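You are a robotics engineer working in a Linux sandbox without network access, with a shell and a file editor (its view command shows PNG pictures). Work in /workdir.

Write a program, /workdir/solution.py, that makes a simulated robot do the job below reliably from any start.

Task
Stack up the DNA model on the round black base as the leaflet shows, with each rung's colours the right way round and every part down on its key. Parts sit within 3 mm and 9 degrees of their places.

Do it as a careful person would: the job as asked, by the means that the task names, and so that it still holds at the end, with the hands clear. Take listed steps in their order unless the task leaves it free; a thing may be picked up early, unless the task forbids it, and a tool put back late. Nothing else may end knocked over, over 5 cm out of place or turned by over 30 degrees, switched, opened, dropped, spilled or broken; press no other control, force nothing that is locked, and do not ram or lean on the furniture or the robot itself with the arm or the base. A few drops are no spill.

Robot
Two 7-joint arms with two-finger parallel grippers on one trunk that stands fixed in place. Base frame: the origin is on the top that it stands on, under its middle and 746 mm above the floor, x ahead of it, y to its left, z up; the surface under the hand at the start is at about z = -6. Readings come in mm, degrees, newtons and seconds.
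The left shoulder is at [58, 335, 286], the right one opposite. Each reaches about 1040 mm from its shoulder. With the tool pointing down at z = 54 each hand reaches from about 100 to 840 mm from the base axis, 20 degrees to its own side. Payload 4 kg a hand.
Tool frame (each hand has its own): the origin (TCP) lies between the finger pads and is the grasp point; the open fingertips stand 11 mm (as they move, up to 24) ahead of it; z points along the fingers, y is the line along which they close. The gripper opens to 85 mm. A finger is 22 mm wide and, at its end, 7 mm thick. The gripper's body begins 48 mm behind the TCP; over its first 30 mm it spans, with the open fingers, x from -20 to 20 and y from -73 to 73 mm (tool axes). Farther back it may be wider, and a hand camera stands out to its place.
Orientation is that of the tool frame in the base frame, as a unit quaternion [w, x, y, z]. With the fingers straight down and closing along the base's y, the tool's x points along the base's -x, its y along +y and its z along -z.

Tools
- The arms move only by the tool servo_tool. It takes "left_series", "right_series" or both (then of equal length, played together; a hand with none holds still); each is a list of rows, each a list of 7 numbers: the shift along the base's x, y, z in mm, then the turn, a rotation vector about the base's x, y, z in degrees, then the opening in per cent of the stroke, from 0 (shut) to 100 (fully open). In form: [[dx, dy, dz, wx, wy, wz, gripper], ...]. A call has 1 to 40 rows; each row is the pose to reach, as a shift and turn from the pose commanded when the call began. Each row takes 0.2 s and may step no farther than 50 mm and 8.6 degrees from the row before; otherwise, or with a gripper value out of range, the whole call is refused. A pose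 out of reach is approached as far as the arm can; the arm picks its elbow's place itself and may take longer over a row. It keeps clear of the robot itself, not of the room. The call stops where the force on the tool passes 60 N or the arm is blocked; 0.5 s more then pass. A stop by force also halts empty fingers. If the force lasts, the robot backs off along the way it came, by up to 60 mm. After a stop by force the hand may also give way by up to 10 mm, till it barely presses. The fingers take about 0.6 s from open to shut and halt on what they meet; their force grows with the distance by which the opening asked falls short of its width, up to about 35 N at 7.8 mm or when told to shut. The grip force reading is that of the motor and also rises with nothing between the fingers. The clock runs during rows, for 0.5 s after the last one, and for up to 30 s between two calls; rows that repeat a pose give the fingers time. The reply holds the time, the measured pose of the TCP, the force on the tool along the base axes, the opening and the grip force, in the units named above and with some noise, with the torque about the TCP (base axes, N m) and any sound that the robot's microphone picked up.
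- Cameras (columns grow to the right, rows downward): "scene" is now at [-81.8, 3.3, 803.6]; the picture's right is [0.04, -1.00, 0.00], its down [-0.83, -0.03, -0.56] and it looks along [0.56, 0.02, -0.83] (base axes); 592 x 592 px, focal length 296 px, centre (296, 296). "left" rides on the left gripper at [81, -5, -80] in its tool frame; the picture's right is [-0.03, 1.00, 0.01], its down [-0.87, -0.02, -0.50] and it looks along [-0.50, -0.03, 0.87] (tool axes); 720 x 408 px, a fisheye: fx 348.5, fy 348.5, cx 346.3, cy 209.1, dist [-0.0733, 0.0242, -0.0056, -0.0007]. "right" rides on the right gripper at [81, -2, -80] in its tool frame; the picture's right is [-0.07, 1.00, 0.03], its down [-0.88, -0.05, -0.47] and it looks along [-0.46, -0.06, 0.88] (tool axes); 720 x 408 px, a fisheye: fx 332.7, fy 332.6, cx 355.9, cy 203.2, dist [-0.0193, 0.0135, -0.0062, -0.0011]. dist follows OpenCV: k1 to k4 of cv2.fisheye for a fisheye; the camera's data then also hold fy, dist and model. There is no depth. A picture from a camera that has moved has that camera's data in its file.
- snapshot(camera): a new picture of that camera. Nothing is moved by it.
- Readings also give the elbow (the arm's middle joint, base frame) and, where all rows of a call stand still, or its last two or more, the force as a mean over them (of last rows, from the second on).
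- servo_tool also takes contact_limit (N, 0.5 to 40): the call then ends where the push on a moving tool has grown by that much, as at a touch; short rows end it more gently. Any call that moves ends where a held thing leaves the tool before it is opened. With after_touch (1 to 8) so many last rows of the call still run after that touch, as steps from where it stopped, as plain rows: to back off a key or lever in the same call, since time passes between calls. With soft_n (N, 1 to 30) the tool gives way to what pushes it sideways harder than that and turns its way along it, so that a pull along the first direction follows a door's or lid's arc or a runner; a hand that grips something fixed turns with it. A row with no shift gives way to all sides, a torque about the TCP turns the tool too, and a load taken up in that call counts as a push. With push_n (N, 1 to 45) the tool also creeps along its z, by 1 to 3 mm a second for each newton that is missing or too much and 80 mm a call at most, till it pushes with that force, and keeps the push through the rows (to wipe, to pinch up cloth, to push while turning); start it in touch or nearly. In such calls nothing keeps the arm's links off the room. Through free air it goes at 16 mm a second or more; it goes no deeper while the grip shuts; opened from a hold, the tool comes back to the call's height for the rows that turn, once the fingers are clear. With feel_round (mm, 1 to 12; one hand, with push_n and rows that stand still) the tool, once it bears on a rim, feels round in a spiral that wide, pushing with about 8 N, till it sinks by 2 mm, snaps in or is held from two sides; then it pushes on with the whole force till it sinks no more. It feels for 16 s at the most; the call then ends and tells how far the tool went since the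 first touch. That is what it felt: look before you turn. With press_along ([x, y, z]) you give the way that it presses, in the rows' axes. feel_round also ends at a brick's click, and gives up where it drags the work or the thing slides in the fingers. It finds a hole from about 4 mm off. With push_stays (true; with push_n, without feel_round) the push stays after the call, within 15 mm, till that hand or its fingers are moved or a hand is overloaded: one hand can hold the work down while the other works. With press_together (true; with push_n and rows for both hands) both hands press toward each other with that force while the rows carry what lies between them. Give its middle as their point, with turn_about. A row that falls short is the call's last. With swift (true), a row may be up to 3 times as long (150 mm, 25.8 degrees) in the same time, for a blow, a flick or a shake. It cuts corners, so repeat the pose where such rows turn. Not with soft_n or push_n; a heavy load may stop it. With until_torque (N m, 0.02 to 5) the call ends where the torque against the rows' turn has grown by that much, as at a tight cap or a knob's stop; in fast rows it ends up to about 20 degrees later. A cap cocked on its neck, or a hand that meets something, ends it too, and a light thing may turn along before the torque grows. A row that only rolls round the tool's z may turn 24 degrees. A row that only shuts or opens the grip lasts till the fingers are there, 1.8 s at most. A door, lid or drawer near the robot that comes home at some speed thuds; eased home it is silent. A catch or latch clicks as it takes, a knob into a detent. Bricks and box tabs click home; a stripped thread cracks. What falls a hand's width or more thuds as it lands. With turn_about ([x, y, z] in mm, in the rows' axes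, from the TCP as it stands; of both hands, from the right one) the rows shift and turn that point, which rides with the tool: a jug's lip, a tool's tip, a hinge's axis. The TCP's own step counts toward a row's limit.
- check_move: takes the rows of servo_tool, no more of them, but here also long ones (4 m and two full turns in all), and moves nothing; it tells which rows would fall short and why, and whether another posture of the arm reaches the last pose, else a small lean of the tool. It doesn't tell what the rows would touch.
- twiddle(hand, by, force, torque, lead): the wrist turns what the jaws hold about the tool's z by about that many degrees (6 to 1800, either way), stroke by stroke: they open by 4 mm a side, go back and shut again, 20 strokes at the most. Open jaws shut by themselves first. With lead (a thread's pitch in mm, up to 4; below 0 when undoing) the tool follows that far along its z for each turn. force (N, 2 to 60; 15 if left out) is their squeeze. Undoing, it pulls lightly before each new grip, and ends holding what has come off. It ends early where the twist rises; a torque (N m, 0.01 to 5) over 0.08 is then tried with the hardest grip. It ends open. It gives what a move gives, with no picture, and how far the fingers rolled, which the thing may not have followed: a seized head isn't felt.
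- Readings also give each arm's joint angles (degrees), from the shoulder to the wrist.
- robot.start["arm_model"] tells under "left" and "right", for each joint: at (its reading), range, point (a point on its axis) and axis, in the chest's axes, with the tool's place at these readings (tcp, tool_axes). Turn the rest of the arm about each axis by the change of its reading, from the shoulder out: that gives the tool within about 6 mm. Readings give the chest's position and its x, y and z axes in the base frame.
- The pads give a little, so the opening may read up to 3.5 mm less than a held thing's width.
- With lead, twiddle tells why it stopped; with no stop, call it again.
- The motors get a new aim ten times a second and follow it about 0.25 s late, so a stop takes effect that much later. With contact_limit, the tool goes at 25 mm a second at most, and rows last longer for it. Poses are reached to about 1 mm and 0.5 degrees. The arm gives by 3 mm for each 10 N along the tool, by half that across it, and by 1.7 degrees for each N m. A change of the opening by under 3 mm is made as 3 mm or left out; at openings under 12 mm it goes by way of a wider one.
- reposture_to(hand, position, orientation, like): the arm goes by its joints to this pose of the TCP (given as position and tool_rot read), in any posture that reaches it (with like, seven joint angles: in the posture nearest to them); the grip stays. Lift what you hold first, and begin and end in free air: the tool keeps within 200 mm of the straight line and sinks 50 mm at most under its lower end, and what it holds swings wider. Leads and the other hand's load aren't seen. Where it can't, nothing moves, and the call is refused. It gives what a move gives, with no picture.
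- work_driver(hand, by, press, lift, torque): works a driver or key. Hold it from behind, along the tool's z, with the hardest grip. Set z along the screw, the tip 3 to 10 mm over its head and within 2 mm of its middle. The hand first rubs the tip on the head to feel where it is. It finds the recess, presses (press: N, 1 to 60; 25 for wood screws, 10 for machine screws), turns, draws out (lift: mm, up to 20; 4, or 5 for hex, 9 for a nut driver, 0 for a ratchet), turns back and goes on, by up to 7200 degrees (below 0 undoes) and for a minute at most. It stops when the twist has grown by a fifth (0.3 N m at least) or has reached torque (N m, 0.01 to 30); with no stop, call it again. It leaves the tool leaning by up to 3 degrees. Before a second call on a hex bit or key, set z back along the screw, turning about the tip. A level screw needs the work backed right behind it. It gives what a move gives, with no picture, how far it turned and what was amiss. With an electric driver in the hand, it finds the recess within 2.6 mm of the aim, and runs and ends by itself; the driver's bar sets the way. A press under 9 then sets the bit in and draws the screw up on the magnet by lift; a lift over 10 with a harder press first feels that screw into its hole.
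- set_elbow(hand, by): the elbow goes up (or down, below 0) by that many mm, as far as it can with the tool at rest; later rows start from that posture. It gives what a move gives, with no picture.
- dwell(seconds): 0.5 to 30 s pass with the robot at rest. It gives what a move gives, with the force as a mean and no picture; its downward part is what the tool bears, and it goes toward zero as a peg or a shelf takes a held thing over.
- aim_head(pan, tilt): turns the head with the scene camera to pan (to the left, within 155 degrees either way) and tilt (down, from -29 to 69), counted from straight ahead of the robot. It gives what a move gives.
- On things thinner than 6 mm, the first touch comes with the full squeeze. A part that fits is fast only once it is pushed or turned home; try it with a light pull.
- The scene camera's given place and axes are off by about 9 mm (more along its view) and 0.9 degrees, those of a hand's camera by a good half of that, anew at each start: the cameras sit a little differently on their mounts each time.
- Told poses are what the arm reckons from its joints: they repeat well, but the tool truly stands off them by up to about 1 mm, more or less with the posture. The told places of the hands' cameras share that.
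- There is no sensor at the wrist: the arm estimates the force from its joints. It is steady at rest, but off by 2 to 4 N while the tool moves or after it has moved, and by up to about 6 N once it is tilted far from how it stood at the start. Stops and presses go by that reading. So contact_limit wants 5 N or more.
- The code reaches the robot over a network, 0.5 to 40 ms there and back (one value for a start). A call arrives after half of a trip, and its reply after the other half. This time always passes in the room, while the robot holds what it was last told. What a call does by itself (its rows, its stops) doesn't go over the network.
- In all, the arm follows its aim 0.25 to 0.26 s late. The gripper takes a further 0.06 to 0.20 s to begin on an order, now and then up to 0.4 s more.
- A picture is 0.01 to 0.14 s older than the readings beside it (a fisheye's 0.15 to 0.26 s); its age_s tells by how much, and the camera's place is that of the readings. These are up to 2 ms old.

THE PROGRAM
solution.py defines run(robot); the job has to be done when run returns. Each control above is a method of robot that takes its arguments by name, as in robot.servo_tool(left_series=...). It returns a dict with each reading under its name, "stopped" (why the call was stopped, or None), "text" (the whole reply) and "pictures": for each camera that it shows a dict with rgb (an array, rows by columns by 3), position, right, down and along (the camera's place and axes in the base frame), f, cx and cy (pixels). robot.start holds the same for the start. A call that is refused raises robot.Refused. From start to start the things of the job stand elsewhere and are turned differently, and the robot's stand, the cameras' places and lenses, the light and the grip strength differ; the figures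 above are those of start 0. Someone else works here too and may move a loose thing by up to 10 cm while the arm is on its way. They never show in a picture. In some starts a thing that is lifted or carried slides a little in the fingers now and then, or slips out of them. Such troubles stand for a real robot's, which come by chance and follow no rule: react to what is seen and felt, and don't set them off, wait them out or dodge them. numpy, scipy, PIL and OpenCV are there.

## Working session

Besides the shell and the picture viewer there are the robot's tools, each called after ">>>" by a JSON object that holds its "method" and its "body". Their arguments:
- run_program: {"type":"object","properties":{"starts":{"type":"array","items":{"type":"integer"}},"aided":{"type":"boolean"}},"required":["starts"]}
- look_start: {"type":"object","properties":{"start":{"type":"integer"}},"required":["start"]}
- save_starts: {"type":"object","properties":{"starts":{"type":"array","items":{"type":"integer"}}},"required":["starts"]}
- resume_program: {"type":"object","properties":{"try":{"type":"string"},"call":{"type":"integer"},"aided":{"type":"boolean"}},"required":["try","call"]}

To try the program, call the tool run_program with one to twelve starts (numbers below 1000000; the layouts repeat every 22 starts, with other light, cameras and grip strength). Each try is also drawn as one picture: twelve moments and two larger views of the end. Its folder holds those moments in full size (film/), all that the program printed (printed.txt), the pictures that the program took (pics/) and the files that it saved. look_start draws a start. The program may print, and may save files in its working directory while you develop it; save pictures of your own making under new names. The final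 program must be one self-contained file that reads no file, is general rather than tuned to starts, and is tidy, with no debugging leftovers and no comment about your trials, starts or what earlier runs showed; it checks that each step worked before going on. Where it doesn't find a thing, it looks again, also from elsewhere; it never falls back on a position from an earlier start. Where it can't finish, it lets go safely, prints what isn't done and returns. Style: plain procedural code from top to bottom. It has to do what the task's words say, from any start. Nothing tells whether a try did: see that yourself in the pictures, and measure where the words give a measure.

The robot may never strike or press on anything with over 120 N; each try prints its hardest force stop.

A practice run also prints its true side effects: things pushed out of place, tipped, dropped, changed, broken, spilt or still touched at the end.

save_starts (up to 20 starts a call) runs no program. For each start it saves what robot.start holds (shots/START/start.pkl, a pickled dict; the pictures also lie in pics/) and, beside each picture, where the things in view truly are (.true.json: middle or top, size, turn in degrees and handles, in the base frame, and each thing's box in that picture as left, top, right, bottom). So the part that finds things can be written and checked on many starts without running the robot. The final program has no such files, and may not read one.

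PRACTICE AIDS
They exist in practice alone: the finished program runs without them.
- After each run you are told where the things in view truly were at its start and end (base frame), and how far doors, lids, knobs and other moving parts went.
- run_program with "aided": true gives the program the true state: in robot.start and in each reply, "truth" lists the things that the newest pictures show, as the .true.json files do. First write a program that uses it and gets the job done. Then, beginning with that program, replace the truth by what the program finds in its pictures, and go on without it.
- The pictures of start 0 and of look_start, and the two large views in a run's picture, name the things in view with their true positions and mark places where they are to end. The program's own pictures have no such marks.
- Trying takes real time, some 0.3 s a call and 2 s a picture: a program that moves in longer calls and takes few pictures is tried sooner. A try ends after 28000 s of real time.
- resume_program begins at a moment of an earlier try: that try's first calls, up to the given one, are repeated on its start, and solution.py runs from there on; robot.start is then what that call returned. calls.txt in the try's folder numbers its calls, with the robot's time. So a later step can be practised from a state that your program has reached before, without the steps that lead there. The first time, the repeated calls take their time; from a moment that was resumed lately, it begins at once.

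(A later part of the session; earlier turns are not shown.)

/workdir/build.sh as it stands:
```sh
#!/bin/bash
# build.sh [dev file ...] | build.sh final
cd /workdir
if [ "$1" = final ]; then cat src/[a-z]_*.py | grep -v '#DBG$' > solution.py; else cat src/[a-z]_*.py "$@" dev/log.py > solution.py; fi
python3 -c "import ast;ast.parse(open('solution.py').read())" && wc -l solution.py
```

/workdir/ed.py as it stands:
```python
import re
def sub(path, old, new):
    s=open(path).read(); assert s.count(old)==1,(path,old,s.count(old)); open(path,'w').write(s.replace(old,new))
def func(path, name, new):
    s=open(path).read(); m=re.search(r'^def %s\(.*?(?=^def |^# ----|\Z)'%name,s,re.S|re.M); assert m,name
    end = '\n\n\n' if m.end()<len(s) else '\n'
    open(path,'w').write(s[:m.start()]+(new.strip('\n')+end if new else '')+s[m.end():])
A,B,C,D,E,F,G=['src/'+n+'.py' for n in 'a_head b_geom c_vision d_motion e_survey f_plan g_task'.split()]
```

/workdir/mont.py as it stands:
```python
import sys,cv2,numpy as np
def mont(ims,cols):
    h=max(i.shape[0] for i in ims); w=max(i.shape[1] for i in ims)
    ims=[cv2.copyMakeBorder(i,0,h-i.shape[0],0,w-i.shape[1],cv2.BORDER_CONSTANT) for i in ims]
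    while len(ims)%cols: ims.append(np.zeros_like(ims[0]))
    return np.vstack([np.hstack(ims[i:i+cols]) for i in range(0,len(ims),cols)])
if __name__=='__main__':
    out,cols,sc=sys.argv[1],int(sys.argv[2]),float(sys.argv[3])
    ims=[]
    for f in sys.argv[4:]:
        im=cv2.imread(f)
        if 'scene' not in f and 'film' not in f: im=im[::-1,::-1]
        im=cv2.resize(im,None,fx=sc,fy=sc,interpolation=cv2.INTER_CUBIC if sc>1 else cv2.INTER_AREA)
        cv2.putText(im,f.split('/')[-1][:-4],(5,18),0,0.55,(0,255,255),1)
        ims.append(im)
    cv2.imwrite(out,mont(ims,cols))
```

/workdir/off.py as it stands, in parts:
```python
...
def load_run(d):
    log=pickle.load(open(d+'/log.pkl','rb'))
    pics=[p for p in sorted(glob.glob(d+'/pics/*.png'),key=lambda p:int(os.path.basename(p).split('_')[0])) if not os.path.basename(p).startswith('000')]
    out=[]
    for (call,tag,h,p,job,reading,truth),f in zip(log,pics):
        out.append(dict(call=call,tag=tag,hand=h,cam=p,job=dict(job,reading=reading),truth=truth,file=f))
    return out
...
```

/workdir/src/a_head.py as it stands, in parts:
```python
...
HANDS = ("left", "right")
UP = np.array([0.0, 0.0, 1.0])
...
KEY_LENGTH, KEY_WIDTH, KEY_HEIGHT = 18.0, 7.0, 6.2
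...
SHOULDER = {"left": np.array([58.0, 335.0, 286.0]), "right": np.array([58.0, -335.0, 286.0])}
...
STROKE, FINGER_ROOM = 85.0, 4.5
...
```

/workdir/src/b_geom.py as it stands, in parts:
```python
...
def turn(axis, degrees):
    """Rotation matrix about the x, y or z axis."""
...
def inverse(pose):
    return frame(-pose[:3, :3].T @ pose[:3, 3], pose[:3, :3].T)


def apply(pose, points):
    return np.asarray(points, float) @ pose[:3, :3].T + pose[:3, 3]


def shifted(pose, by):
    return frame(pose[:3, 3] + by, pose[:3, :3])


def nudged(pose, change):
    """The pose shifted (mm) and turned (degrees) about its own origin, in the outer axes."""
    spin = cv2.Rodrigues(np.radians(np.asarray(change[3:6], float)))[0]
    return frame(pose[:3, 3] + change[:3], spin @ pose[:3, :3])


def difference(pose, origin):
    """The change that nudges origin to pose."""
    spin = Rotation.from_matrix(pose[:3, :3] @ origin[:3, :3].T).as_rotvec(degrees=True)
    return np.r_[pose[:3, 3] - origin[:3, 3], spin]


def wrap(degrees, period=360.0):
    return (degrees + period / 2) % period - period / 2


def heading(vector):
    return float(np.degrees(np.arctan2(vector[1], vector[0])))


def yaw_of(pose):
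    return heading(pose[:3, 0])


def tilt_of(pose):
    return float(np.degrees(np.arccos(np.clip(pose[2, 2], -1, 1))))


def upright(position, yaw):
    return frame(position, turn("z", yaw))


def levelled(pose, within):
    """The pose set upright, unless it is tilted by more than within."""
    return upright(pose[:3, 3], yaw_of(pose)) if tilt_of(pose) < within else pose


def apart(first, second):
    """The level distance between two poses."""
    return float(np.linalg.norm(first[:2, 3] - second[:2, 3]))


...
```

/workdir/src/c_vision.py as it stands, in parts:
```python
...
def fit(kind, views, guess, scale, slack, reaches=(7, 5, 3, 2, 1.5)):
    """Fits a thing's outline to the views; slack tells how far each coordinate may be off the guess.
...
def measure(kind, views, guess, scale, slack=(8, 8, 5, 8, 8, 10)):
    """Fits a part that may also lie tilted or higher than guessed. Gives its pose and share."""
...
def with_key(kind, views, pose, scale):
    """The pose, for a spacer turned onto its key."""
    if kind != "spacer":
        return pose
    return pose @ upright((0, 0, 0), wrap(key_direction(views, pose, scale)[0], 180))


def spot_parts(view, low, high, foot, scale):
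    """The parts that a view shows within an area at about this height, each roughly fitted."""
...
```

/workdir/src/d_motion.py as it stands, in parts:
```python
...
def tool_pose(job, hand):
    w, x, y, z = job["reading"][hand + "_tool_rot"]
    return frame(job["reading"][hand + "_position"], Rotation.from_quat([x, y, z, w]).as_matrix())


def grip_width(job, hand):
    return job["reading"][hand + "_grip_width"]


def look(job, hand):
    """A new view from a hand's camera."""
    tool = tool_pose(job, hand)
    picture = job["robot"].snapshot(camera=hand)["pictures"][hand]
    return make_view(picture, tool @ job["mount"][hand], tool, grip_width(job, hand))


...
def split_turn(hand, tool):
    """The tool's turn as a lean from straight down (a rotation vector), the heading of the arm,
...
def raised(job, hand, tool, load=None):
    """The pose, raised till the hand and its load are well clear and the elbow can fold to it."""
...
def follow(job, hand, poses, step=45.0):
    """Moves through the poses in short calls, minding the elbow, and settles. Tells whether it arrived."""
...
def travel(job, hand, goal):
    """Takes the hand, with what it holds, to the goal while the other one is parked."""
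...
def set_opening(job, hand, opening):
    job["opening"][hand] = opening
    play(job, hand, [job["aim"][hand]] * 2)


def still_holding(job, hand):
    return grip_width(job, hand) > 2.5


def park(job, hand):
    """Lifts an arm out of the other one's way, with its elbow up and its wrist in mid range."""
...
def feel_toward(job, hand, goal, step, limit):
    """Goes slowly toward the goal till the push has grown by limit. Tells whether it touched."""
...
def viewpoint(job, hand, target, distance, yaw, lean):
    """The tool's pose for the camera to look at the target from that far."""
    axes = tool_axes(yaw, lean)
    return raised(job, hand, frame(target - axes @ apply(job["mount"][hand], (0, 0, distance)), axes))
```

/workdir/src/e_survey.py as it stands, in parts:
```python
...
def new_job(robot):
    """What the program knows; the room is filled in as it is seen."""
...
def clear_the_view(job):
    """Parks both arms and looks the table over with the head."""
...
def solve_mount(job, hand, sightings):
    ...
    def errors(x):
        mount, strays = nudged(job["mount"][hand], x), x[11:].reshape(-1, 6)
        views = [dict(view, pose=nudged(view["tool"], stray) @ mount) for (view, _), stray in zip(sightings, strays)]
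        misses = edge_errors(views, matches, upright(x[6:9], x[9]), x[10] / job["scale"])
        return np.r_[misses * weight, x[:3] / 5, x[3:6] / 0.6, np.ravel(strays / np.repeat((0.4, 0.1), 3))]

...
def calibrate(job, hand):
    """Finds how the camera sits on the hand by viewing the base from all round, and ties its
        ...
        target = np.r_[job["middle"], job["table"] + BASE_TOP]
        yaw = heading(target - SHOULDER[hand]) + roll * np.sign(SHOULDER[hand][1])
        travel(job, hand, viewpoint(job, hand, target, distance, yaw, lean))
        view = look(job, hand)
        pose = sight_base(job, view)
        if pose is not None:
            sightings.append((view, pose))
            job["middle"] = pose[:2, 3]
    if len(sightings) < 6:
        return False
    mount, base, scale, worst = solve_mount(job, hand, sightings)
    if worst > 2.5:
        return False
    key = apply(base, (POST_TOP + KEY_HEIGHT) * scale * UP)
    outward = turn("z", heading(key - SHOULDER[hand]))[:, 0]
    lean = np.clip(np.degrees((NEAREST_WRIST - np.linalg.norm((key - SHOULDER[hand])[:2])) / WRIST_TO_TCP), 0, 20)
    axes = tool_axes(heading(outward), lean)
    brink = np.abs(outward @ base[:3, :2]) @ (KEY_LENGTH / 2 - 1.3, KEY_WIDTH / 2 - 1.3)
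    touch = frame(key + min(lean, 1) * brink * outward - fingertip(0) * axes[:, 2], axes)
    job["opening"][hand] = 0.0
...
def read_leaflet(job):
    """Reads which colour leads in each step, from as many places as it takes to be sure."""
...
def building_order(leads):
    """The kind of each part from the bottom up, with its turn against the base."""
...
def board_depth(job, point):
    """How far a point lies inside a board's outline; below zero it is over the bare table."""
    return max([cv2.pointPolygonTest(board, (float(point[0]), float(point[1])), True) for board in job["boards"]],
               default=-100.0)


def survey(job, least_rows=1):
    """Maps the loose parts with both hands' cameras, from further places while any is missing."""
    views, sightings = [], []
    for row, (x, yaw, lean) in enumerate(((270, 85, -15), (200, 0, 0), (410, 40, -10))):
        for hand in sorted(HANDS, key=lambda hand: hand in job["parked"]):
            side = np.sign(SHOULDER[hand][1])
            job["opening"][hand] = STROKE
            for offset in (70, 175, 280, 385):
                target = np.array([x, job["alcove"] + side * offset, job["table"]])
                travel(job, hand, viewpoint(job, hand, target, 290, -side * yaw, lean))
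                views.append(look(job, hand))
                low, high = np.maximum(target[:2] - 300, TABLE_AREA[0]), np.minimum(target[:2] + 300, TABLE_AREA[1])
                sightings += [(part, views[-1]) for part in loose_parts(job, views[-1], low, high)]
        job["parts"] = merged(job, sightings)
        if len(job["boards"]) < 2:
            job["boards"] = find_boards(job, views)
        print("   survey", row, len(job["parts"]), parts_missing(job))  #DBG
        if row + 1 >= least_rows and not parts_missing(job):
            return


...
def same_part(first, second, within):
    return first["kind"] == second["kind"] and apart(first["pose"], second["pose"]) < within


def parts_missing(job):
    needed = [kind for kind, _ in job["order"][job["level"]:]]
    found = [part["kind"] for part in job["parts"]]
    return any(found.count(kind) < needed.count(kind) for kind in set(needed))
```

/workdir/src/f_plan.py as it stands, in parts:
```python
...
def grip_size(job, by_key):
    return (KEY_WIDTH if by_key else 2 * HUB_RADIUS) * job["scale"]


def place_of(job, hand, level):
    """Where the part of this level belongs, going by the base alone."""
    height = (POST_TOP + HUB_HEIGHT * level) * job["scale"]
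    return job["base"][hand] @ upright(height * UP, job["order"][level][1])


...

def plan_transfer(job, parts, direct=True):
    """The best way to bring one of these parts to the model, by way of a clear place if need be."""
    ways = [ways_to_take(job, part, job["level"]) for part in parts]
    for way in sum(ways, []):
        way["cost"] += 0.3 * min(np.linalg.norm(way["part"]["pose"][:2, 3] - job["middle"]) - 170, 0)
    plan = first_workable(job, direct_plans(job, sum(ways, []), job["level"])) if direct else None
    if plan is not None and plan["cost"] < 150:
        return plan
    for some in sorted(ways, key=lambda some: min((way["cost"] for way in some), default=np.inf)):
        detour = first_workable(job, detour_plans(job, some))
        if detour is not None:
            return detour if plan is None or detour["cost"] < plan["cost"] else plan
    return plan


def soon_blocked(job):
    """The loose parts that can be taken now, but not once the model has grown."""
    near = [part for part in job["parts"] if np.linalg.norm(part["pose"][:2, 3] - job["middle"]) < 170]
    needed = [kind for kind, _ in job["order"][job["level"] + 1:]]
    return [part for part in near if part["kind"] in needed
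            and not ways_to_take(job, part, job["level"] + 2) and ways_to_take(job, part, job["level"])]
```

```bash
cd /workdir && cat > dev/log.py <<'EOF'


np.set_printoptions(suppress=True, linewidth=200)
JOB, CALLS, OUT = [], [0], []
inner_run, real_print = run, print
def print(*a): OUT.append('@%d ' % CALLS[0] + ' '.join(map(str, a)))
def run(robot):
    import pickle, sys, copy, traceback
    log = []
    class Proxy:
        def __getattr__(self, name):
            thing = getattr(robot, name)
            if name in ('start', 'Refused'): return thing
            def call(**kw):
                r = thing(**kw); CALLS[0] += 1
                if name == 'snapshot':
                    job = JOB[0]; h = kw['camera']; p = {k: v for k, v in r['pictures'][h].items() if k != 'rgb'}
                    f = sys._getframe(1); tag = []
                    while f and len(tag) < 5: tag.append(f.f_code.co_name); f = f.f_back
                    log.append((CALLS[0], tag, h, p, copy.deepcopy({k: v for k, v in job.items() if k != 'robot' and k != 'reading'}), {k: v for k, v in job['reading'].items() if k not in ('text', 'pictures', 'truth')}, r.get('truth')))
                elif name != 'check_move':
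                    odd = [l for l in r['text'].split('\n') if not l.startswith(('time_s', 'left_', 'right_', 'chest', 'head', 'left joints', 'right joints'))]
                    odd = [l[:200] for l in odd if 'as much as was asked' not in l and not ('contact_limit' in kw and 'contact' in l) and 'mean' not in l]
                    if odd: print('  ', name, odd)
                return r
            return call
    try: inner_run(Proxy())
    except Exception: print(traceback.format_exc())
    finally:
        pickle.dump(log, open('log.pkl', 'wb'))
        open('out.txt', 'w').write('\n'.join(OUT) + '\n')
        real_print(OUT[-1][-600:])
EOF
for s in 1 8 14 19; do cut -c1-200 runs/008_start$s/printed.txt | head -n -1; done
cat > t_surv.py <<'EOF'
from off import *
import sys
np.set_printoptions(suppress=True,linewidth=200)
def truth_parts(L,s):
    T={}
    for e in L:
        for t in e['truth'] or []: T[(t['name'],tuple(t['centre']))]=t
    out=[]
    for t in T.values():
        n=t['name']
        if 'spacer' in n: out.append(('spacer',np.array(t['centre'])-8*s*UP,t['yaw'],t['tilt']))
        elif 'rung' in n: out.append(('green' if 'green' in n else 'blue',np.array(t['centre'])-10.3*s*UP,t['yaw']+(0 if 'green' in n else 180),t['tilt']))
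    return out,[t for t in T.values() if 'board' in t['name'] or 'base' in t['name']]
if __name__=='__main__':
  for d in sys.argv[1:]:
    L=load_run(d); job=L[-1]['job']; T,O=truth_parts([e for e in L if 'survey' in e['tag'] or e['hand']=='scene' or 'calibrate' in e['tag']],job['scale']); print(d,job['scale'],job['table'])
    for t in O:
        if 'board' in t['name']:
            P=apply(upright(t['centre'],t['yaw']),np.array([(1,0,0),(0,1,0),(-1,0,0),(0,-1,0)])*t['size']/2); print('  board',t['size'],[round(board_depth(job,p),1) for p in P])
        else: print('  ',t)
    for k,c,y,tl in T:
        p=min(job['parts'],key=lambda p:np.linalg.norm(p['pose'][:2,3]-c[:2]))
        print('  ',k,p['kind']==k,c.round(),(p['pose'][:3,3]-c).round(1),'' if k=='spacer' else round(wrap(yaw_of(p['pose'])-y)),'tilt',tl,round(tilt_of(p['pose'])))
EOF
python3 t_surv.py runs/008_start{1,8,14,19}
```

```text
   elbow left [181. 155. 345.] 416 -> [133.9, 378.2, 697.9] [137.8, -12.7, 113.5, 79.1, 11.6, 95.5, 157.3]
   reposture left [149.7 -14.  138.7  50.5  12.8  93.5  -4.4] [2.5, 10.0, 5.0, 58.3, -2.0, 86.5, 2.1] None
True [258.  24.] 0.9700000000000001
   mount left [   5.     -1.55   -4.84   -0.2     0.16    0.45  260.95   22.06   -7.96 -119.01] 0.9797 0.36
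   touch True 0.29 0.0
True
   mount right [  -3.88    0.02   10.22   -0.84    0.53    0.09  260.7    23.29   -8.75 -118.77] 0.9855 0.35
   touch True -0.12 0.0
True
   sheet [409. -60.  -1.] 0.91 [('green', 0.46), ('yellow', 0.55), ('blue', 0.52), ('red', 0.42), ('red', 0.45), ('yellow', 0.54), ('green', 0.47), ('blue', 0.42)]
['green', 'yellow', 'blue', 'red', 'red', 'yellow', 'green', 'blue']
   survey 0 15 False
[[[133.0, -74.0], [137.0, -308.0], [335.0, -305.0], [331.0, -71.0]], [[160.0, 130.0], [358.0, 130.0], [358.0, 364.0], [160.0, 364.0]]]
END 15 False True
   elbow right [ 97. -80. 401.] 416 -> [134.9, -381.0, 697.1] [-28.9, 13.1, -53.9, 76.4, 10.6, 95.7, 156.8]
True [364.  30.] 1.0300000000000002
   mount left [  4.8    1.99 -14.98  -0.02   0.45  -0.11 338.94  33.67  -7.31 -78.89] 0.9817 0.45
   touch True 0.57 0.0
True
   mount right [ -4.71  -1.36  -9.23  -0.21  -0.03   0.17 337.93  32.36  -6.9  -78.99] 0.9808 0.36
   touch True -0.31 0.0
True
   sheet [560.  57.  -1.] 0.91 [('green', 0.46), ('yellow', 0.55), ('blue', 0.54), ('red', 0.36), ('red', 0.43), ('yellow', 0.54), ('green', 0.48), ('blue', 0.37)]
['green', 'yellow', 'blue', 'red', 'red', 'yellow', 'green', 'blue']
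   elbow right [ 10. -94. 409.] 420 -> [62.0, -396.0, 702.1] [-78.8, 9.8, -86.2, 137.0, -7.8, 39.5, 83.9]
   elbow right [ -21. -117.  402.] 419 -> [51.0, -396.1, 701.0] [-89.2, 9.9, -69.2, 134.0, -7.4, 46.7, 110.2]
   reposture right [-143.7  -26.8  -89.3   47.6  -47.6  105.3   26. ] [0.1, 10.2, 1.6, 58.2, -1.0, 86.6, 1.0] None
   survey 0 15 False
[[[199.0, 167.0], [425.0, 161.0], [431.0, 395.0], [205.0, 401.0]], [[201.0, -64.0], [204.0, -298.0], [429.0, -296.0], [427.0, -62.0]]]
END 15 False True
True [222.  90.] 1.0
   mount left [  1.65   7.3   -1.88   0.23  -0.12  -0.08 237.22  93.41  -5.61 -96.37] 0.9922 0.29
   touch True 0.09 0.0
True
   mount right [  0.35   3.4   -1.79  -0.18   0.24   0.55 236.91  93.63  -6.1  -96.21] 0.9929 0.3
   touch True 0.46 0.0
True
   sheet [491. 109.   1.] 0.91 [('green', 0.5), ('yellow', 0.55), ('blue', 0.53), ('red', 0.44), ('red', 0.48), ('yellow', 0.54), ('green', 0.5), ('blue', 0.42)]
['green', 'yellow', 'blue', 'red', 'red', 'yellow', 'green', 'blue']
   survey 0 15 False
[[[118.0, -233.0], [315.0, -263.0], [355.0, -8.0], [157.0, 22.0]], [[145.0, 194.0], [344.0, 177.0], [366.0, 434.0], [167.0, 451.0]]]
END 15 False True
True [230. 176.] 1.0900000000000003
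   base [232.7 173.9 -26.7] -41.5 0.68
   mount left [ 21.69  -7.36 -57.95  -0.27   0.66  -0.32 236.95 170.53 -10.3  -85.97] 1.3429 23.38
False
   elbow left [  6.  92. 409.] 417 -> [54.9, 414.0, 698.2] [81.6, -12.2, 47.3, 106.4, 26.0, 69.2, -57.7]
   reposture left [ 39.6  17.9  70.6  50.9 -28.   97.4  16.7] [0.7, 10.1, 2.4, 58.1, -1.1, 86.7, 1.5] None
   mount right [ -2.79   1.59  -5.19   0.21  -0.42   0.17 236.51 170.63  -7.48 -86.67] 1.0688 0.7
   touch True 0.51 0.0
True
   sheet [473. 302.   1.] 0.91 [('green', 0.44), ('yellow', 0.56), ('blue', 0.56), ('red', 0.32), ('red', 0.42), ('yellow', 0.55), ('green', 0.46), ('blue', 0.38)]
['green', 'yellow', 'blue', 'red', 'red', 'yellow', 'green', 'blue']
   survey 0 15 False
[[[148.0, 514.0], [188.0, 282.0], [392.0, 317.0], [352.0, 549.0]], [[161.0, 58.0], [178.0, -195.0], [393.0, -180.0], [376.0, 72.0]]]
END 15 False True
runs/008_start1 0.98256632423381 -8.87642634842852
   {'name': 'helix base', 'centre': [262.0, 23.0, 9.0], 'size': [127.0, 127.0, 35.0], 'yaw': -119.0, 'tilt': 0, 'foot_top_z': [-8.0, 27.0]}
  board [233.0, 197.0, 7.0] [2.5, 1.5, -1.5, -0.5]
  board [233.0, 197.0, 7.0] [0.3, -0.7, 0.8, 1.4]
   green True [306. 275.  -1.] [ 0.4 -0.9  0.6] 0 tilt 0 0
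   spacer True [148. -88.  -1.] [-1.8 -0.1  0.2]  tilt 0 0
   blue True [ 282. -213.   -1.] [-1.5  1.   0.8] 0 tilt 0 0
   spacer True [ 364. -259.   -8.] [-1.4  1.2  0.6]  tilt 0 0
   blue True [280. 221.  -1.] [ 0.1 -1.4  0.7] 0 tilt 0 0
   spacer True [ 177. -345.   -8.] [-1.1  0.6 -0.2]  tilt 0 0
   green True [298. 149.  -1.] [-0.9 -0.9  0.9] -1 tilt 0 0
   spacer True [ 176. -185.   -1.] [-1.4  0.5  0.6]  tilt 0 0
   green True [ 316. -348.   -8.] [-0.9  1.6  0.9] 0 tilt 0 0
   spacer True [184. 334.  -1.] [ 0.4 -0.7 -0.1]  tilt 0 0
   blue True [ 273. -157.   -1.] [-0.6  0.4 -0.2] 0 tilt 0 0
   spacer True [225. 337.  -1.] [ 0.2 -0.9 -0.3]  tilt 0 0
   green True [ 276. -100.   -1.] [-0.6  1.   0.7] 0 tilt 0 0
   spacer True [192. 235.  -1.] [-0.4 -0.6  0.4]  tilt 0 0
   blue True [351. 381.  -8.] [-0.2 -0.9  0.9] 0 tilt 0 0
runs/008_start8 0.9812724899709157 -7.210284831946427
   {'name': 'helix base', 'centre': [339.0, 33.0, 11.0], 'size': [127.0, 127.0, 36.0], 'yaw': -79.0, 'tilt': 0, 'foot_top_z': [-7.0, 29.0]}
  board [234.0, 225.0, 8.0] [-0.9, -0.3, 1.4, 1.0]
  board [234.0, 225.0, 8.0] [1.5, -0.8, -0.5, 1.2]
   green True [ 367. -205.    1.] [-0.4  0.2  0.4] 0 tilt 0 0
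   spacer True [249. -60.  -2.] [ 0.4 -3.5  1.7]  tilt 30 29
   blue True [375. 354.   1.] [-0.1 -0.1 -0.4] 0 tilt 0 0
   spacer True [230. 318.   1.] [-1.4 -0.7 -1.1]  tilt 0 0
   blue True [ 375. -139.    1.] [-0.5  0.3  0.4] 0 tilt 0 0
   spacer True [269. 238.   1.] [-0.8 -1.4  0.5]  tilt 0 0
   green True [ 332. -280.    1.] [-0.9  1.4  0.1] 0 tilt 0 0
   spacer True [ 459. -147.   -7.] [-0.1  0.1 -0.3]  tilt 0 0
   green True [ 346. -328.   -3.] [-0.8  2.7 -0.2] 0 tilt 7 0
   spacer True [245. -95.   1.] [-0.6  0.9 -0.3]  tilt 0 0
   blue True [356. 310.   1.] [-0.1 -0.9  0.7] 0 tilt 0 0
   spacer True [468. 203.  -7.] [-2.1 -0.4  1.2]  tilt 0 0
   green True [367. 253.   1.] [-0.5 -0.6 -0.9] 0 tilt 0 0
   spacer True [ 248. -273.    1.] [-0.2  1.1 -0.7]  tilt 0 0
   blue True [455. 416.  -6.] [-0.4 -0.4 -1.2] 0 tilt 0 0
runs/008_start14 0.9925365932973735 -5.642962287528865
   {'name': 'helix base', 'centre': [237.0, 94.0, 13.0], 'size': [129.0, 129.0, 36.0], 'yaw': -96.0, 'tilt': 0, 'foot_top_z': [-5.0, 31.0]}
  board [256.0, 197.0, 9.0] [0.6, 1.2, 1.5, 1.2]
  board [256.0, 197.0, 9.0] [2.3, 1.9, 0.0, 0.7]
   green True [302. 346.   4.] [ 0.8 -0.9 -0.9] 0 tilt 0 0
   spacer True [127. -15.  -5.] [-0.8  0.2 -0.8]  tilt 0 0
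   blue True [274. -86.   4.] [-0.7 -0.2 -1.4] 0 tilt 0 0
   spacer True [196. -65.   3.] [-0.1  0.1 -0.6]  tilt 0 0
   blue True [282. 217.   4.] [ 0.7 -0.3 -1.4] -1 tilt 0 0
   spacer True [ 171. -153.    3.] [-0.2  0.9 -0.9]  tilt 0 0
   green True [287. 280.   4.] [ 1.   0.1 -2.1] -1 tilt 0 0
   spacer True [ 155. -244.    0.] [-1.1  2.4 -3.3]  tilt 31 0
   green True [ 278. -139.    4.] [-0.1  0.4 -1.7] 0 tilt 0 0
   spacer True [224. 418.   3.] [ 1.1 -0.1  0. ]  tilt 0 0
   blue True [ 256. -220.    4.] [-0.5  0.5 -1.4] 0 tilt 0 0
   spacer True [184. 338.   3.] [ 0.7 -0.3  0.2]  tilt 0 0
   green True [292. -22.   4.] [-1.1  0.3 -0.7] -1 tilt 0 0
   spacer True [205. 287.   3.] [ 0.5  0.8 -0.1]  tilt 0 0
   blue True [343. 449.  -0.] [ 0.5 -2.3 -0.3] 0 tilt 10 9
runs/008_start19 1.0687821659961318 -6.976157975860742
   {'name': 'helix base', 'centre': [237.0, 170.0, 12.0], 'size': [138.0, 138.0, 38.0], 'yaw': -87.0, 'tilt': 0, 'foot_top_z': [-7.0, 31.0]}
  board [250.0, 211.0, 8.0] [0.1, 2.7, 3.4, 2.1]
  board [250.0, 211.0, 8.0] [-20.6, -4.1, 5.5, -0.4]
   green True [316. 379.   2.] [-3.8  4.1 -9. ] 1 tilt 0 0
   spacer True [201.  46.   1.] [-0.   1.6  1.9]  tilt 0 0
   blue True [306. 440.   2.] [-4.4  4.  -9.2] 1 tilt 0 0
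   spacer True [204. -25.   1.] [0.1 1.5 1.4]  tilt 0 0
   blue True [334.  37.   2.] [-0.1  0.8  1.7] 0 tilt 0 0
   spacer True [229. -95.   1.] [0.1 1.4 0.9]  tilt 0 0
   green True [332. 298.   2.] [ -3.3   4.8 -10.5] 1 tilt 0 0
   spacer True [ 202. -202.   -3.] [-0.9  2.5 -0.2]  tilt 25 11
   green True [ 361. -186.   -0.] [ 1.2  3.6 -1.5] 0 tilt 15 14
   spacer True [169. 469.   1.] [-2.8  2.2 -8.2]  tilt 0 0
   blue True [316. -92.   2.] [0.4 2.1 0.7] -1 tilt 0 0
   spacer True [225. 411.   1.] [-4.4  3.9 -9.6]  tilt 0 0
   green True [322. -17.   2.] [0.3 2.1 1.4] -1 tilt 0 0
   spacer True [204. 373.   1.] [-5.3  2.  -6.9]  tilt 0 9
   blue True [281. 502.   2.] [-3.5  3.9 -9.4] 1 tilt 0 0
```

```bash
cd /workdir && python3 - <<'EOF'
from ed import *
sub(E,'''    if len(sightings) < 6:
''','''    yaws = np.array([yaw_of(pose) for _, pose in sightings])
    sightings = [sighting for sighting, yaw in zip(sightings, yaws) if np.median(np.abs(wrap(yaws - yaw))) < 2.5]
    if len(sightings) < 6:
''')
sub(E,'x[:3] / 5, x[3:6] / 0.6','x[:3] / 7, x[3:6] / 0.5')
sub(E,'if worst > 2.5:','if worst > 2:')
sub(E,'''                travel(job, hand, viewpoint(job, hand, target, 290, -side * yaw, lean))
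''','''                outward = heading(target - SHOULDER[hand])
                roll = np.clip(-side * yaw - outward, -75, 75)
                travel(job, hand, viewpoint(job, hand, target, 290, outward + roll, lean))
''')
EOF
cat > src/g_task.py <<'EOF'


# ---------------------------------------------------------------- taking and placing parts

def stereo_pair(job, hand, tool, height):
    """Two views from either side of a tool pose, that far above it."""
    views = []
    side = tool[:3, 1] * (1, 1, 0) * 30 * np.sign(tool[:3, 1] @ (job["aim"][hand][:3, 3] - tool[:3, 3]) + 0.1)
    for way in (1, -1):
        travel(job, hand, raised(job, hand, shifted(tool, way * side + height * UP), job["load"]))
        views.append(look(job, hand))
    return views


def forget(job, part):
    job["parts"] = [other for other in job["parts"] if other is not part]


def measure_loose(job, plan):
    """Measures the plan's part close up. Tells whether it still lies there."""
    part, scale = plan["part"], job["scale"]
    job["opening"][plan["hand"]] = grip_size(job, False) + 2 * FINGER_ROOM
    views = stereo_pair(job, plan["hand"], part["pose"] @ plan["grasp"], 55)
    middle = part["pose"][:3, 3]
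    spotted = [other for view in views for other in spot_parts(view, middle - 90, middle + 90, middle[2], scale)]
    guesses = [part["pose"]] + [other["pose"] for other in spotted if same_part(other, part, 15)]
    pose, share = max((measure(part["kind"], views, guess, scale) for guess in guesses), key=lambda found: found[1])
    pose, _ = fit(part["kind"], views, with_key(part["kind"], views, pose, scale), scale, (3, 3, 3, 8, 8, 3), (3, 2, 1.5))
    print("  loose", part["kind"], plan["hand"], pose[:3, 3].round(1), round(yaw_of(pose), 1), "tilt", round(tilt_of(pose), 1), round(share, 2))  #DBG
    if tilt_of(pose) < (8 if part["kind"] == "spacer" else 3):
        pose, _ = fit(part["kind"], views, levelled(pose, 90), scale, LYING_FLAT, (3, 2, 1.5))
    part["pose"] = pose
    on_rung = any(other["kind"] != part["kind"] == "spacer" and apart(other["pose"], pose) < 12 for other in spotted)
    return share > 0.55 and not on_rung


def grip(job, plan):
    """Lowers the open fingers round the part and shuts them. Tells whether they hold it."""
    hand, part, size = plan["hand"], plan["part"], grip_size(job, plan["by_key"])
    tool = part["pose"] @ plan["grasp"]
    above = shifted(tool, 20 * UP)
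    job["opening"][hand] = size + 2 * FINGER_ROOM
    if not travel(job, hand, above):
        return False
    feel_toward(job, hand, tool, 2.5, 9)
    print("  grip", difference(tool_pose(job, hand), tool).round(1), job["reading"]["stopped"])  #DBG
    if np.linalg.norm(difference(tool_pose(job, hand), tool)[:3]) < 2:
        set_opening(job, hand, 0.0)
        print("  width", grip_width(job, hand), round(size, 1))  #DBG
        if -3.5 < grip_width(job, hand) - size < 1.5:
            job["load"] = {"kind": part["kind"], "pose": inverse(tool_pose(job, hand)) @ part["pose"], "size": size}
            job["load"]["pose"], share = in_hand(job, hand, [look(job, hand)], part["pose"][:3, 2])
            forget(job, part)
            follow(job, hand, [above], 8)
            return True
        set_opening(job, hand, size + 2 * FINGER_ROOM)
    follow(job, hand, [above], 8)
    return False


def in_hand(job, hand, views, axis=None):
    """The load's pose in the tool frame, and its share. With axis, it has kept its height along that."""
    load, scale = job["load"], job["scale"]
    tool = inverse(load["pose"])
    views = [dict(view, tool=tool, pose=tool @ job["mount"][hand]) for view in views]
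    slack = LYING_FLAT if axis is not None else (3, 3, 3, 8, 8, 10)
    pose, share = fit(load["kind"], views, np.eye(4), scale, slack)
    pose = with_key(load["kind"], views, pose, scale)
    print("  hand", axis is not None, difference(pose, np.eye(4)).round(2), round(share, 2), (load["pose"] @ pose)[:3, 3].round(2))  #DBG
    return load["pose"] @ pose, share


def release(job, hand):
    """Opens the fingers just clear of the load and lifts them off it."""
    set_opening(job, hand, job["load"]["size"] + 2 * FINGER_ROOM)
    job["load"] = None
    follow(job, hand, [shifted(job["aim"][hand], 25 * UP)], 8)


def lay_down(job, hand, place):
    """Sets the load down at a clear place, by touch."""
    load = job["load"]
    tool = place @ inverse(load["pose"])
    travel(job, hand, shifted(tool, 14 * UP))
    if still_holding(job, hand):
        feel_toward(job, hand, shifted(tool, -10 * UP), 1.0, 6)
        print("  laid", difference(tool_pose(job, hand), tool).round(1), place[:3, 3].round())  #DBG
        job["parts"].append({"kind": load["kind"], "pose": levelled(tool_pose(job, hand) @ load["pose"], 90)})
    release(job, hand)


def sight_top(job, hand, views, level):
    """The pose of the key on which the part of this level goes, turned as that part is, or None."""
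    scale = job["scale"]
    if level == 0:
        kind, expected = "base", job["base"][hand]
    else:
        kind, expected = job["order"][level - 1][0], place_of(job, hand, level - 1)
    pose, share = fit(kind, views, expected, scale, (3, 3, 2, 0.3, 0.3, 5), (9, 6, 4, 2.5, 1.5))
    pose = with_key(kind, views, pose, scale)
    print("  top", kind, difference(pose, expected).round(2), round(share, 2))  #DBG
    if share < 0.5:
        return None
    return levelled(pose, 90) @ inverse(expected) @ place_of(job, hand, level)


def lower_onto_key(job, hand, tool):
    """Lowers the load toward the tool pose, trying round about it. Tells whether it went down on the key."""
    ahead, aside = turn("z", yaw_of(tool))[:, :2].T
    clear = (KEY_HEIGHT * job["scale"] + 3) * UP
    for x, y, spin in SEARCH:
        aim = nudged(tool @ job["load"]["pose"], np.r_[x * ahead + y * aside, 0, 0, spin]) @ inverse(job["load"]["pose"])
        follow(job, hand, [shifted(aim, clear)], 8)
        if not still_holding(job, hand):
            return False
        for limit in (6, 14):
            touched = feel_toward(job, hand, shifted(aim, -(1.5 + 0.4 * limit) * UP), 0.7, limit)
            miss = difference(tool_pose(job, hand), aim)
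            print("  lower", (x, y, spin), limit, touched, round(miss[2], 1), "off", round(miss[:3] @ ahead, 1), round(miss[:3] @ aside, 1), job["reading"][hand + "_force"])  #DBG
            if miss[2] < 2.2:
                return touched
        follow(job, hand, [shifted(aim, clear)], 4)
    return False


def put_on_model(job, hand, goal):
    """Brings the load to its place on the model. Tells whether it is seen to sit there."""
    level = job["level"]
    views = stereo_pair(job, hand, goal @ inverse(job["load"]["pose"]), 30)
    if not still_holding(job, hand):
        print("  LOST")  #DBG
        return False
    seat = sight_top(job, hand, views, level)
    if seat is None:
        return False
    in_hand(job, hand, views)  #DBG
    job["load"]["pose"], share = in_hand(job, hand, views, UP)
    lag = wrap(yaw_of(seat) - yaw_of(goal), 180)
    seat = upright(seat[:3, 3], yaw_of(goal) + lag - np.clip(lag, -1, 1))
    tool = seat @ inverse(job["load"]["pose"])
    follow(job, hand, [shifted(tool, 20 * UP)], 15)
    if not lower_onto_key(job, hand, tool):
        return False
    release(job, hand)
    return sits_right(job, hand, stereo_pair(job, hand, tool, 55), seat)


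def sits_right(job, hand, views, seat):
    """Whether the views show the newest part down on its seat."""
    kind = job["order"][job["level"]][0]
    pose, share = measure(kind, views, seat, job["scale"], (3, 3, 5, 3, 3, 10))
    pose = with_key(kind, views, pose, job["scale"])
    miss = difference(pose, seat)
    print("  sits", miss.round(2), round(share, 2))  #DBG
    return share > 0.5 and np.linalg.norm(miss[:3]) < 2.5 and np.linalg.norm(miss[3:]) < 7


def transfer(job, parts, direct=True):
    """Takes one of these parts to the model or to a clear place. Tells whether that went as planned."""
    plan = plan_transfer(job, parts, direct)
    for _ in range(3):
        if plan is None:
            print("  NOPLAN")  #DBG
            return False
        part, hand, seen_for = plan["part"], plan["hand"], plan["part"]["pose"] @ plan["grasp"]
        if not measure_loose(job, plan):
            job["failures"].append(seen_for)
            forget(job, part)
            return False
        plan = plan_transfer(job, [part], direct, seen_for)
        if plan and plan["hand"] == hand and np.abs(difference(part["pose"] @ plan["grasp"], seen_for)).max() < 32:
            break
    if plan is None:
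        return False
    hand = plan["hand"]
    print("  plan", hand, plan["direct"], plan["by_key"], round(plan["cost"]), "lean", round(180 - tilt_of(plan["grasp"])), "roll", round(split_turn(hand, part["pose"] @ plan["grasp"])[2]), round(split_turn(hand, plan["goal"] @ plan["grasp"])[2]))  #DBG
    if not grip(job, plan):
        job["failures"].append(part["pose"] @ plan["grasp"])
        return False
    if not plan["direct"]:
        lay_down(job, hand, plan["goal"])
        return True
    if put_on_model(job, hand, plan["goal"]):
        job["level"] += 1
        return True
    raise RuntimeError("placing failed")


def build(job):
    setbacks = 0
    while job["level"] < len(job["order"]):
        kind = job["order"][job["level"]][0]
        print("LEVEL", job["level"], kind, job["reading"]["time_s"])  #DBG
        if parts_missing(job):
            survey(job)
        for part in soon_blocked(job):
            if part["kind"] != kind:
                transfer(job, [part], False)
        if not transfer(job, [part for part in job["parts"] if part["kind"] == kind]):
            setbacks += 1
            if setbacks > 3:
                return "the part failed"
    return None


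def run(robot):
    job = new_job(robot)
    JOB.append(job)  #DBG
    clear_the_view(job)
    for hand in HANDS:
        calibrate(job, hand)
    job["order"] = building_order(read_leaflet(job))
    problem = build(job)
    for hand in HANDS:
        park(job, hand)
    print("END", problem, job["level"])
EOF
python3 - <<'EOF'
from ed import *
s=open(A).read()
s+='''# How far each coordinate may be off in the fit of a part that is known to lie flat.
LYING_FLAT = (3, 3, 0.02, 0.02, 0.02, 10)
# Where to try for the key: toward the camera, to its side, and turned.
SEARCH = ((0, 0, 0), (1.3, 0, 0), (-1.3, 0, 0), (0, 1.2, 0), (0, -1.2, 0), (0, 0, 5), (0, 0, -5), (2.6, 0, 0), (-2.6, 0, 0))
'''
open(A,'w').write(s)
sub(G,'levelled(pose, 90), scale, LYING_FLAT, (3, 2, 1.5))','levelled(pose, 90), scale, (3, 3, 3, 0.02, 0.02, 10), (3, 2, 1.5))')
sub(F,'def plan_transfer(job, parts, direct=True):','def plan_transfer(job, parts, direct=True, like=None):')
sub(F,''' - 170, 0)
''',''' - 170, 0)
        if like is not None:
            way["cost"] += 0.4 * min(np.linalg.norm(difference(way["part"]["pose"] @ way["grasp"], like)[3:]), 60)
''')
EOF
cat > t_plan.py <<'EOF'
import off,sys,time,json
from off import *
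np.set_printoptions(suppress=True,linewidth=200)
off.can_follow=lambda *a: True
def sim(job):
    job['failures']=[]; job['parked']=set(HANDS); out=[]
    for h in HANDS: job['base'].setdefault(h,list(job['base'].values())[0])
    n=0
    while job['level']<15 and n<30:
        n+=1; kind=job['order'][job['level']][0]
        todo=[([p],False) for p in soon_blocked(job) if p['kind']!=kind][:1] or [([p for p in job['parts'] if p['kind']==kind],True)]
        t=time.time(); plan=plan_transfer(job,*todo[0])
        if plan is None: out.append('NOPLAN %s'%[(p['kind'],p['pose'][:3,3].round(),round(yaw_of(p['pose'])),round(tilt_of(p['pose']))) for p in todo[0][0]]); break
        forget(job,plan['part']); h=plan['hand']; job['parked']=set(HANDS)-{h}
        out.append('%s%s%s:%d/%d'%(h[0],'' if plan['direct'] else 'D' if todo[0][1] else 'B','K'*plan['by_key'],plan['cost'],180.2-tilt_of(plan['grasp'])))
        if plan['direct']: job['level']+=1
        else: job['parts'].append(dict(kind=plan['part']['kind'],pose=plan['goal']))
    return ' '.join(out)
if __name__=='__main__':
  for d in sys.argv[1:]:
    t=time.time(); print(d,sim(load_run(d)[-1]['job']),round(time.time()-t))
EOF
python3 t_plan.py runs/008_start{1,8,14,19}
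```

```text
runs/008_start1 r:-8/0 r:0/0 r:0/0 r:0/0 r:0/0 l:6/0 l:-11/0 l:5/0 l:8/0 r:18/0 r:6/0 r:18/0 r:5/0 l:31/0 lDK:175/0 l:0/0 4
runs/008_start8 l:6/0 l:-3/0 l:0/0 l:0/0 l:0/0 l:0/0 l:4/0 l:0/0 l:15/0 r:6/0 r:29/0 r:7/0 r:15/0 lD:152/24 l:-2/0 l:0/0 7
runs/008_start14 l:-6/0 l:-1/0 l:-5/0 l:0/0 l:0/0 r:10/0 r:0/0 r:18/0 r:3/0 l:38/12 l:0/0 l:62/12 r:49/12 rD:163/24 r:-2/0 lD:110/0 l:0/0 13
runs/008_start19 r:6/0 r:-12/0 r:-1/0 r:0/0 r:0/0 r:0/0 rD:111/0 l:6/0 lD:120/6 l:0/0 lDK:167/0 l:0/0 lDK:235/12 l:0/0 lDK:178/0 l:0/0 lDK:250/18 l:0/0 lDK:177/0 l:0/0 lDK:261/18 l:0/0 lDK:167/0 l:0/0 19
```

```bash
cd /workdir && ./build.sh
```

```text
1479 solution.py
```

>>> {"method": "run_program", "body": {"starts": [1,8,19], "aided": true}}

```text
start 1: the program ran to its end; ended at 273 s after 160 calls; force stops 0; side effects: double helix spacer is still touched; picture: runs/009_start1/film.png
truly, at the start (base frame, mm): green and red rung middle [306.0, 275.0, 9.0], turned -14.0 degrees; helix spacer middle [148.0, -88.0, 7.0], turned 154.0 degrees; yellow and blue rung middle [282.0, -213.0, 9.0], turned -11.0 degrees; helix spacer middle [364.0, -259.0, 0.0], turned 27.0 degrees; yellow and blue rung middle [280.0, 221.0, 9.0], turned 169.0 degrees; helix spacer middle [177.0, -345.0, 0.0], turned 119.0 degrees; green and red rung middle [298.0, 149.0, 9.0], turned -166.0 degrees; helix spacer middle [176.0, -185.0, 7.0], turned 116.0 degrees; green and red rung middle [316.0, -348.0, 2.0], turned 26.0 degrees; helix spacer middle [184.0, 334.0, 7.0], turned 59.0 degrees; yellow and blue rung middle [273.0, -157.0, 9.0], turned -1.0 degrees; helix spacer middle [225.0, 337.0, 7.0], turned -176.0 degrees; green and red rung middle [276.0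, -100.0, 9.0], turned 174.0 degrees; helix spacer middle [192.0, 235.0, 7.0], turned 171.0 degrees; yellow and blue rung middle [351.0, 381.0, 2.0], turned 150.0 degrees; helix leaflet middle [507.0, -62.0, 124.0], turned -92.0 degrees
truly, at the end (base frame, mm): green and red rung middle [306.0, 275.0, 9.0], turned -14.0 degrees; helix spacer middle [148.0, -88.0, 7.0], turned 154.0 degrees; yellow and blue rung middle [282.0, -213.0, 9.0], turned -11.0 degrees; helix spacer middle [364.0, -259.0, 0.0], turned 27.0 degrees; yellow and blue rung middle [280.0, 221.0, 9.0], turned 169.0 degrees; helix spacer middle [177.0, -345.0, 0.0], turned 119.0 degrees; green and red rung middle [298.0, 149.0, 9.0], turned -166.0 degrees; helix spacer middle [176.0, -185.0, 7.0], turned 116.0 degrees; green and red rung middle [316.0, -348.0, 2.0], turned 26.0 degrees; helix spacer middle [184.0, 334.0, 7.0], turned 59.0 degrees; yellow and blue rung middle [273.0, -157.0, 9.0], turned -1.0 degrees; helix spacer middle [225.0, 337.0, 7.0], turned -176.0 degrees; green and red rung middle [261.0, 23.0, 31.0], turned -120.0 degrees; helix spacer middle [262.0, 21.0, 48.0], turned -86.0 degrees; yellow and blue rung middle [351.0, 381.0, 2.0], turned 150.0 degrees; helix base middle [261.0, 23.0, 9.0], turned -119.0 degrees
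@160 Traceback (most recent call last):
  File "solution.py", line 1474, in run
    try: inner_run(Proxy())
         ~~~~~~~~~^^^^^^^^^
  File "solution.py", line 1444, in run
    problem = build(job)
  File "solution.py", line 1430, in build
    if not transfer(job, [part for part in job["parts"] if part["kind"] == kind]):
           ~~~~~~~~^^^^^^^^^^^^^^^^^^^^^^^^^^^^^^^^^^^^^^^^^^^^^^^^^^^^^^^^^^^^^^
  File "solution.py", line 1417, in transfer
    raise RuntimeError("placing failed")
RuntimeError: placing failed

start 8: the program ran to its end; ended at 341 s after 226 calls; force stops 0; side effects: double helix rung is still touched; picture: runs/009_start8/film.png
truly, at the start (base frame, mm): green and red rung middle [367.0, -205.0, 11.0], turned -1.0 degrees; helix spacer middle [249.0, -60.0, 6.0], turned 178.0 degrees; yellow and blue rung middle [375.0, 354.0, 11.0], turned -10.0 degrees; helix spacer middle [230.0, 318.0, 9.0], turned -150.0 degrees; yellow and blue rung middle [375.0, -139.0, 11.0], turned 170.0 degrees; helix spacer middle [269.0, 238.0, 9.0], turned -26.0 degrees; green and red rung middle [332.0, -280.0, 11.0], turned 0.0 degrees; helix spacer middle [459.0, -147.0, 1.0], turned -141.0 degrees; green and red rung middle [346.0, -328.0, 7.0], turned -139.0 degrees; helix spacer middle [245.0, -95.0, 9.0], turned 93.0 degrees; yellow and blue rung middle [356.0, 310.0, 11.0], turned -10.0 degrees; helix spacer middle [468.0, 203.0, 1.0], turned -103.0 degrees; green and red rung middle [367.0, 253.0, 11.0], turned -19.0 degrees; helix spacer middle [248.0, -273.0, 9.0], turned -64.0 degrees; yellow and blue rung middle [455.0, 416.0, 4.0], turned 2.0 degrees; right helix board middle [316.0, 282.0, -3.0], turned -92.0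 degrees
truly, at the end (base frame, mm): green and red rung middle [338.0, 32.0, 33.0], turned -79.0 degrees; helix spacer middle [249.0, -60.0, 6.0], turned 178.0 degrees; yellow and blue rung middle [375.0, 354.0, 11.0], turned -10.0 degrees; helix spacer middle [230.0, 318.0, 9.0], turned -150.0 degrees; yellow and blue rung middle [339.0, 31.0, 72.0], turned 173.0 degrees; helix spacer middle [269.0, 238.0, 9.0], turned -26.0 degrees; green and red rung middle [332.0, -280.0, 11.0], turned 0.0 degrees; helix spacer middle [459.0, -147.0, 1.0], turned -141.0 degrees; green and red rung middle [346.0, -328.0, 7.0], turned -139.0 degrees; helix spacer middle [339.0, 32.0, 40.0], turned 137.0 degrees; yellow and blue rung middle [356.0, 310.0, 11.0], turned -10.0 degrees; helix spacer middle [468.0, 203.0, 1.0], turned -103.0 degrees; green and red rung middle [367.0, 253.0, 11.0], turned -19.0 degrees; helix spacer middle [339.0, 31.0, 60.0], turned 173.0 degrees; yellow and blue rung middle [339.0, 32.0, 52.0], turned -43.0 degrees; helix base middle [338.0, 33.0, 11.0], turned -79.0 degrees
@226 Traceback (most recent call last):
  File "solution.py", line 1474, in run
    try: inner_run(Proxy())
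         ~~~~~~~~~^^^^^^^^^
  File "solution.py", line 1444, in run
    problem = build(job)
  File "solution.py", line 1430, in build
    if not transfer(job, [part for part in job["parts"] if part["kind"] == kind]):
           ~~~~~~~~^^^^^^^^^^^^^^^^^^^^^^^^^^^^^^^^^^^^^^^^^^^^^^^^^^^^^^^^^^^^^^
  File "solution.py", line 1417, in transfer
    raise RuntimeError("placing failed")
RuntimeError: placing failed

start 19: the program ran to its end; ended at 253 s after 163 calls; force stops 0; side effects: double helix rung is still touched; picture: runs/009_start19/film.png
truly, at the start (base frame, mm): green and red rung middle [316.0, 379.0, 13.0], turned 177.0 degrees; helix spacer middle [201.0, 46.0, 10.0], turned -44.0 degrees; yellow and blue rung middle [306.0, 440.0, 13.0], turned -173.0 degrees; helix spacer middle [204.0, -25.0, 10.0], turned -58.0 degrees; yellow and blue rung middle [334.0, 37.0, 13.0], turned -180.0 degrees; helix spacer middle [229.0, -95.0, 10.0], turned -107.0 degrees; green and red rung middle [332.0, 298.0, 13.0], turned 2.0 degrees; helix spacer middle [202.0, -202.0, 6.0], turned 23.0 degrees; green and red rung middle [361.0, -186.0, 11.0], turned -25.0 degrees; helix spacer middle [169.0, 469.0, 10.0], turned -11.0 degrees; yellow and blue rung middle [316.0, -92.0, 13.0], turned 180.0 degrees; helix spacer middle [225.0, 411.0, 10.0], turned -133.0 degrees; green and red rung middle [322.0, -17.0, 13.0], turned 180.0 degrees; helix spacer middle [204.0, 373.0, 10.0], turned -84.0 degrees; yellow and blue rung middle [281.0, 502.0, 13.0], turned -6.0 degrees; right helix board middle [277.0, -63.0, -3.0], turned -86.0 degrees
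truly, at the end (base frame, mm): green and red rung middle [316.0, 379.0, 13.0], turned 177.0 degrees; helix spacer middle [237.0, 171.0, 44.0], turned -50.0 degrees; yellow and blue rung middle [306.0, 440.0, 13.0], turned -173.0 degrees; helix spacer middle [204.0, -25.0, 10.0], turned -58.0 degrees; yellow and blue rung middle [236.0, 171.0, 57.0], turned -50.0 degrees; helix spacer middle [229.0, -95.0, 10.0], turned -107.0 degrees; green and red rung middle [332.0, 298.0, 13.0], turned 2.0 degrees; helix spacer middle [202.0, -202.0, 6.0], turned 23.0 degrees; green and red rung middle [361.0, -186.0, 11.0], turned -25.0 degrees; helix spacer middle [169.0, 469.0, 10.0], turned -11.0 degrees; yellow and blue rung middle [316.0, -92.0, 13.0], turned 180.0 degrees; helix spacer middle [225.0, 411.0, 10.0], turned -133.0 degrees; green and red rung middle [237.0, 170.0, 36.0], turned -87.0 degrees; helix spacer middle [204.0, 373.0, 10.0], turned -84.0 degrees; yellow and blue rung middle [281.0, 502.0, 13.0], turned -6.0 degrees; helix base middle [237.0, 170.0, 12.0], turned -87.0 degrees
@163 Traceback (most recent call last):
  File "solution.py", line 1474, in run
    try: inner_run(Proxy())
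         ~~~~~~~~~^^^^^^^^^
  File "solution.py", line 1444, in run
    problem = build(job)
  File "solution.py", line 1430, in build
    if not transfer(job, [part for part in job["parts"] if part["kind"] == kind]):
           ~~~~~~~~^^^^^^^^^^^^^^^^^^^^^^^^^^^^^^^^^^^^^^^^^^^^^^^^^^^^^^^^^^^^^^
  File "solution.py", line 1417, in transfer
    raise RuntimeError("placing failed")
RuntimeError: placing failed
```

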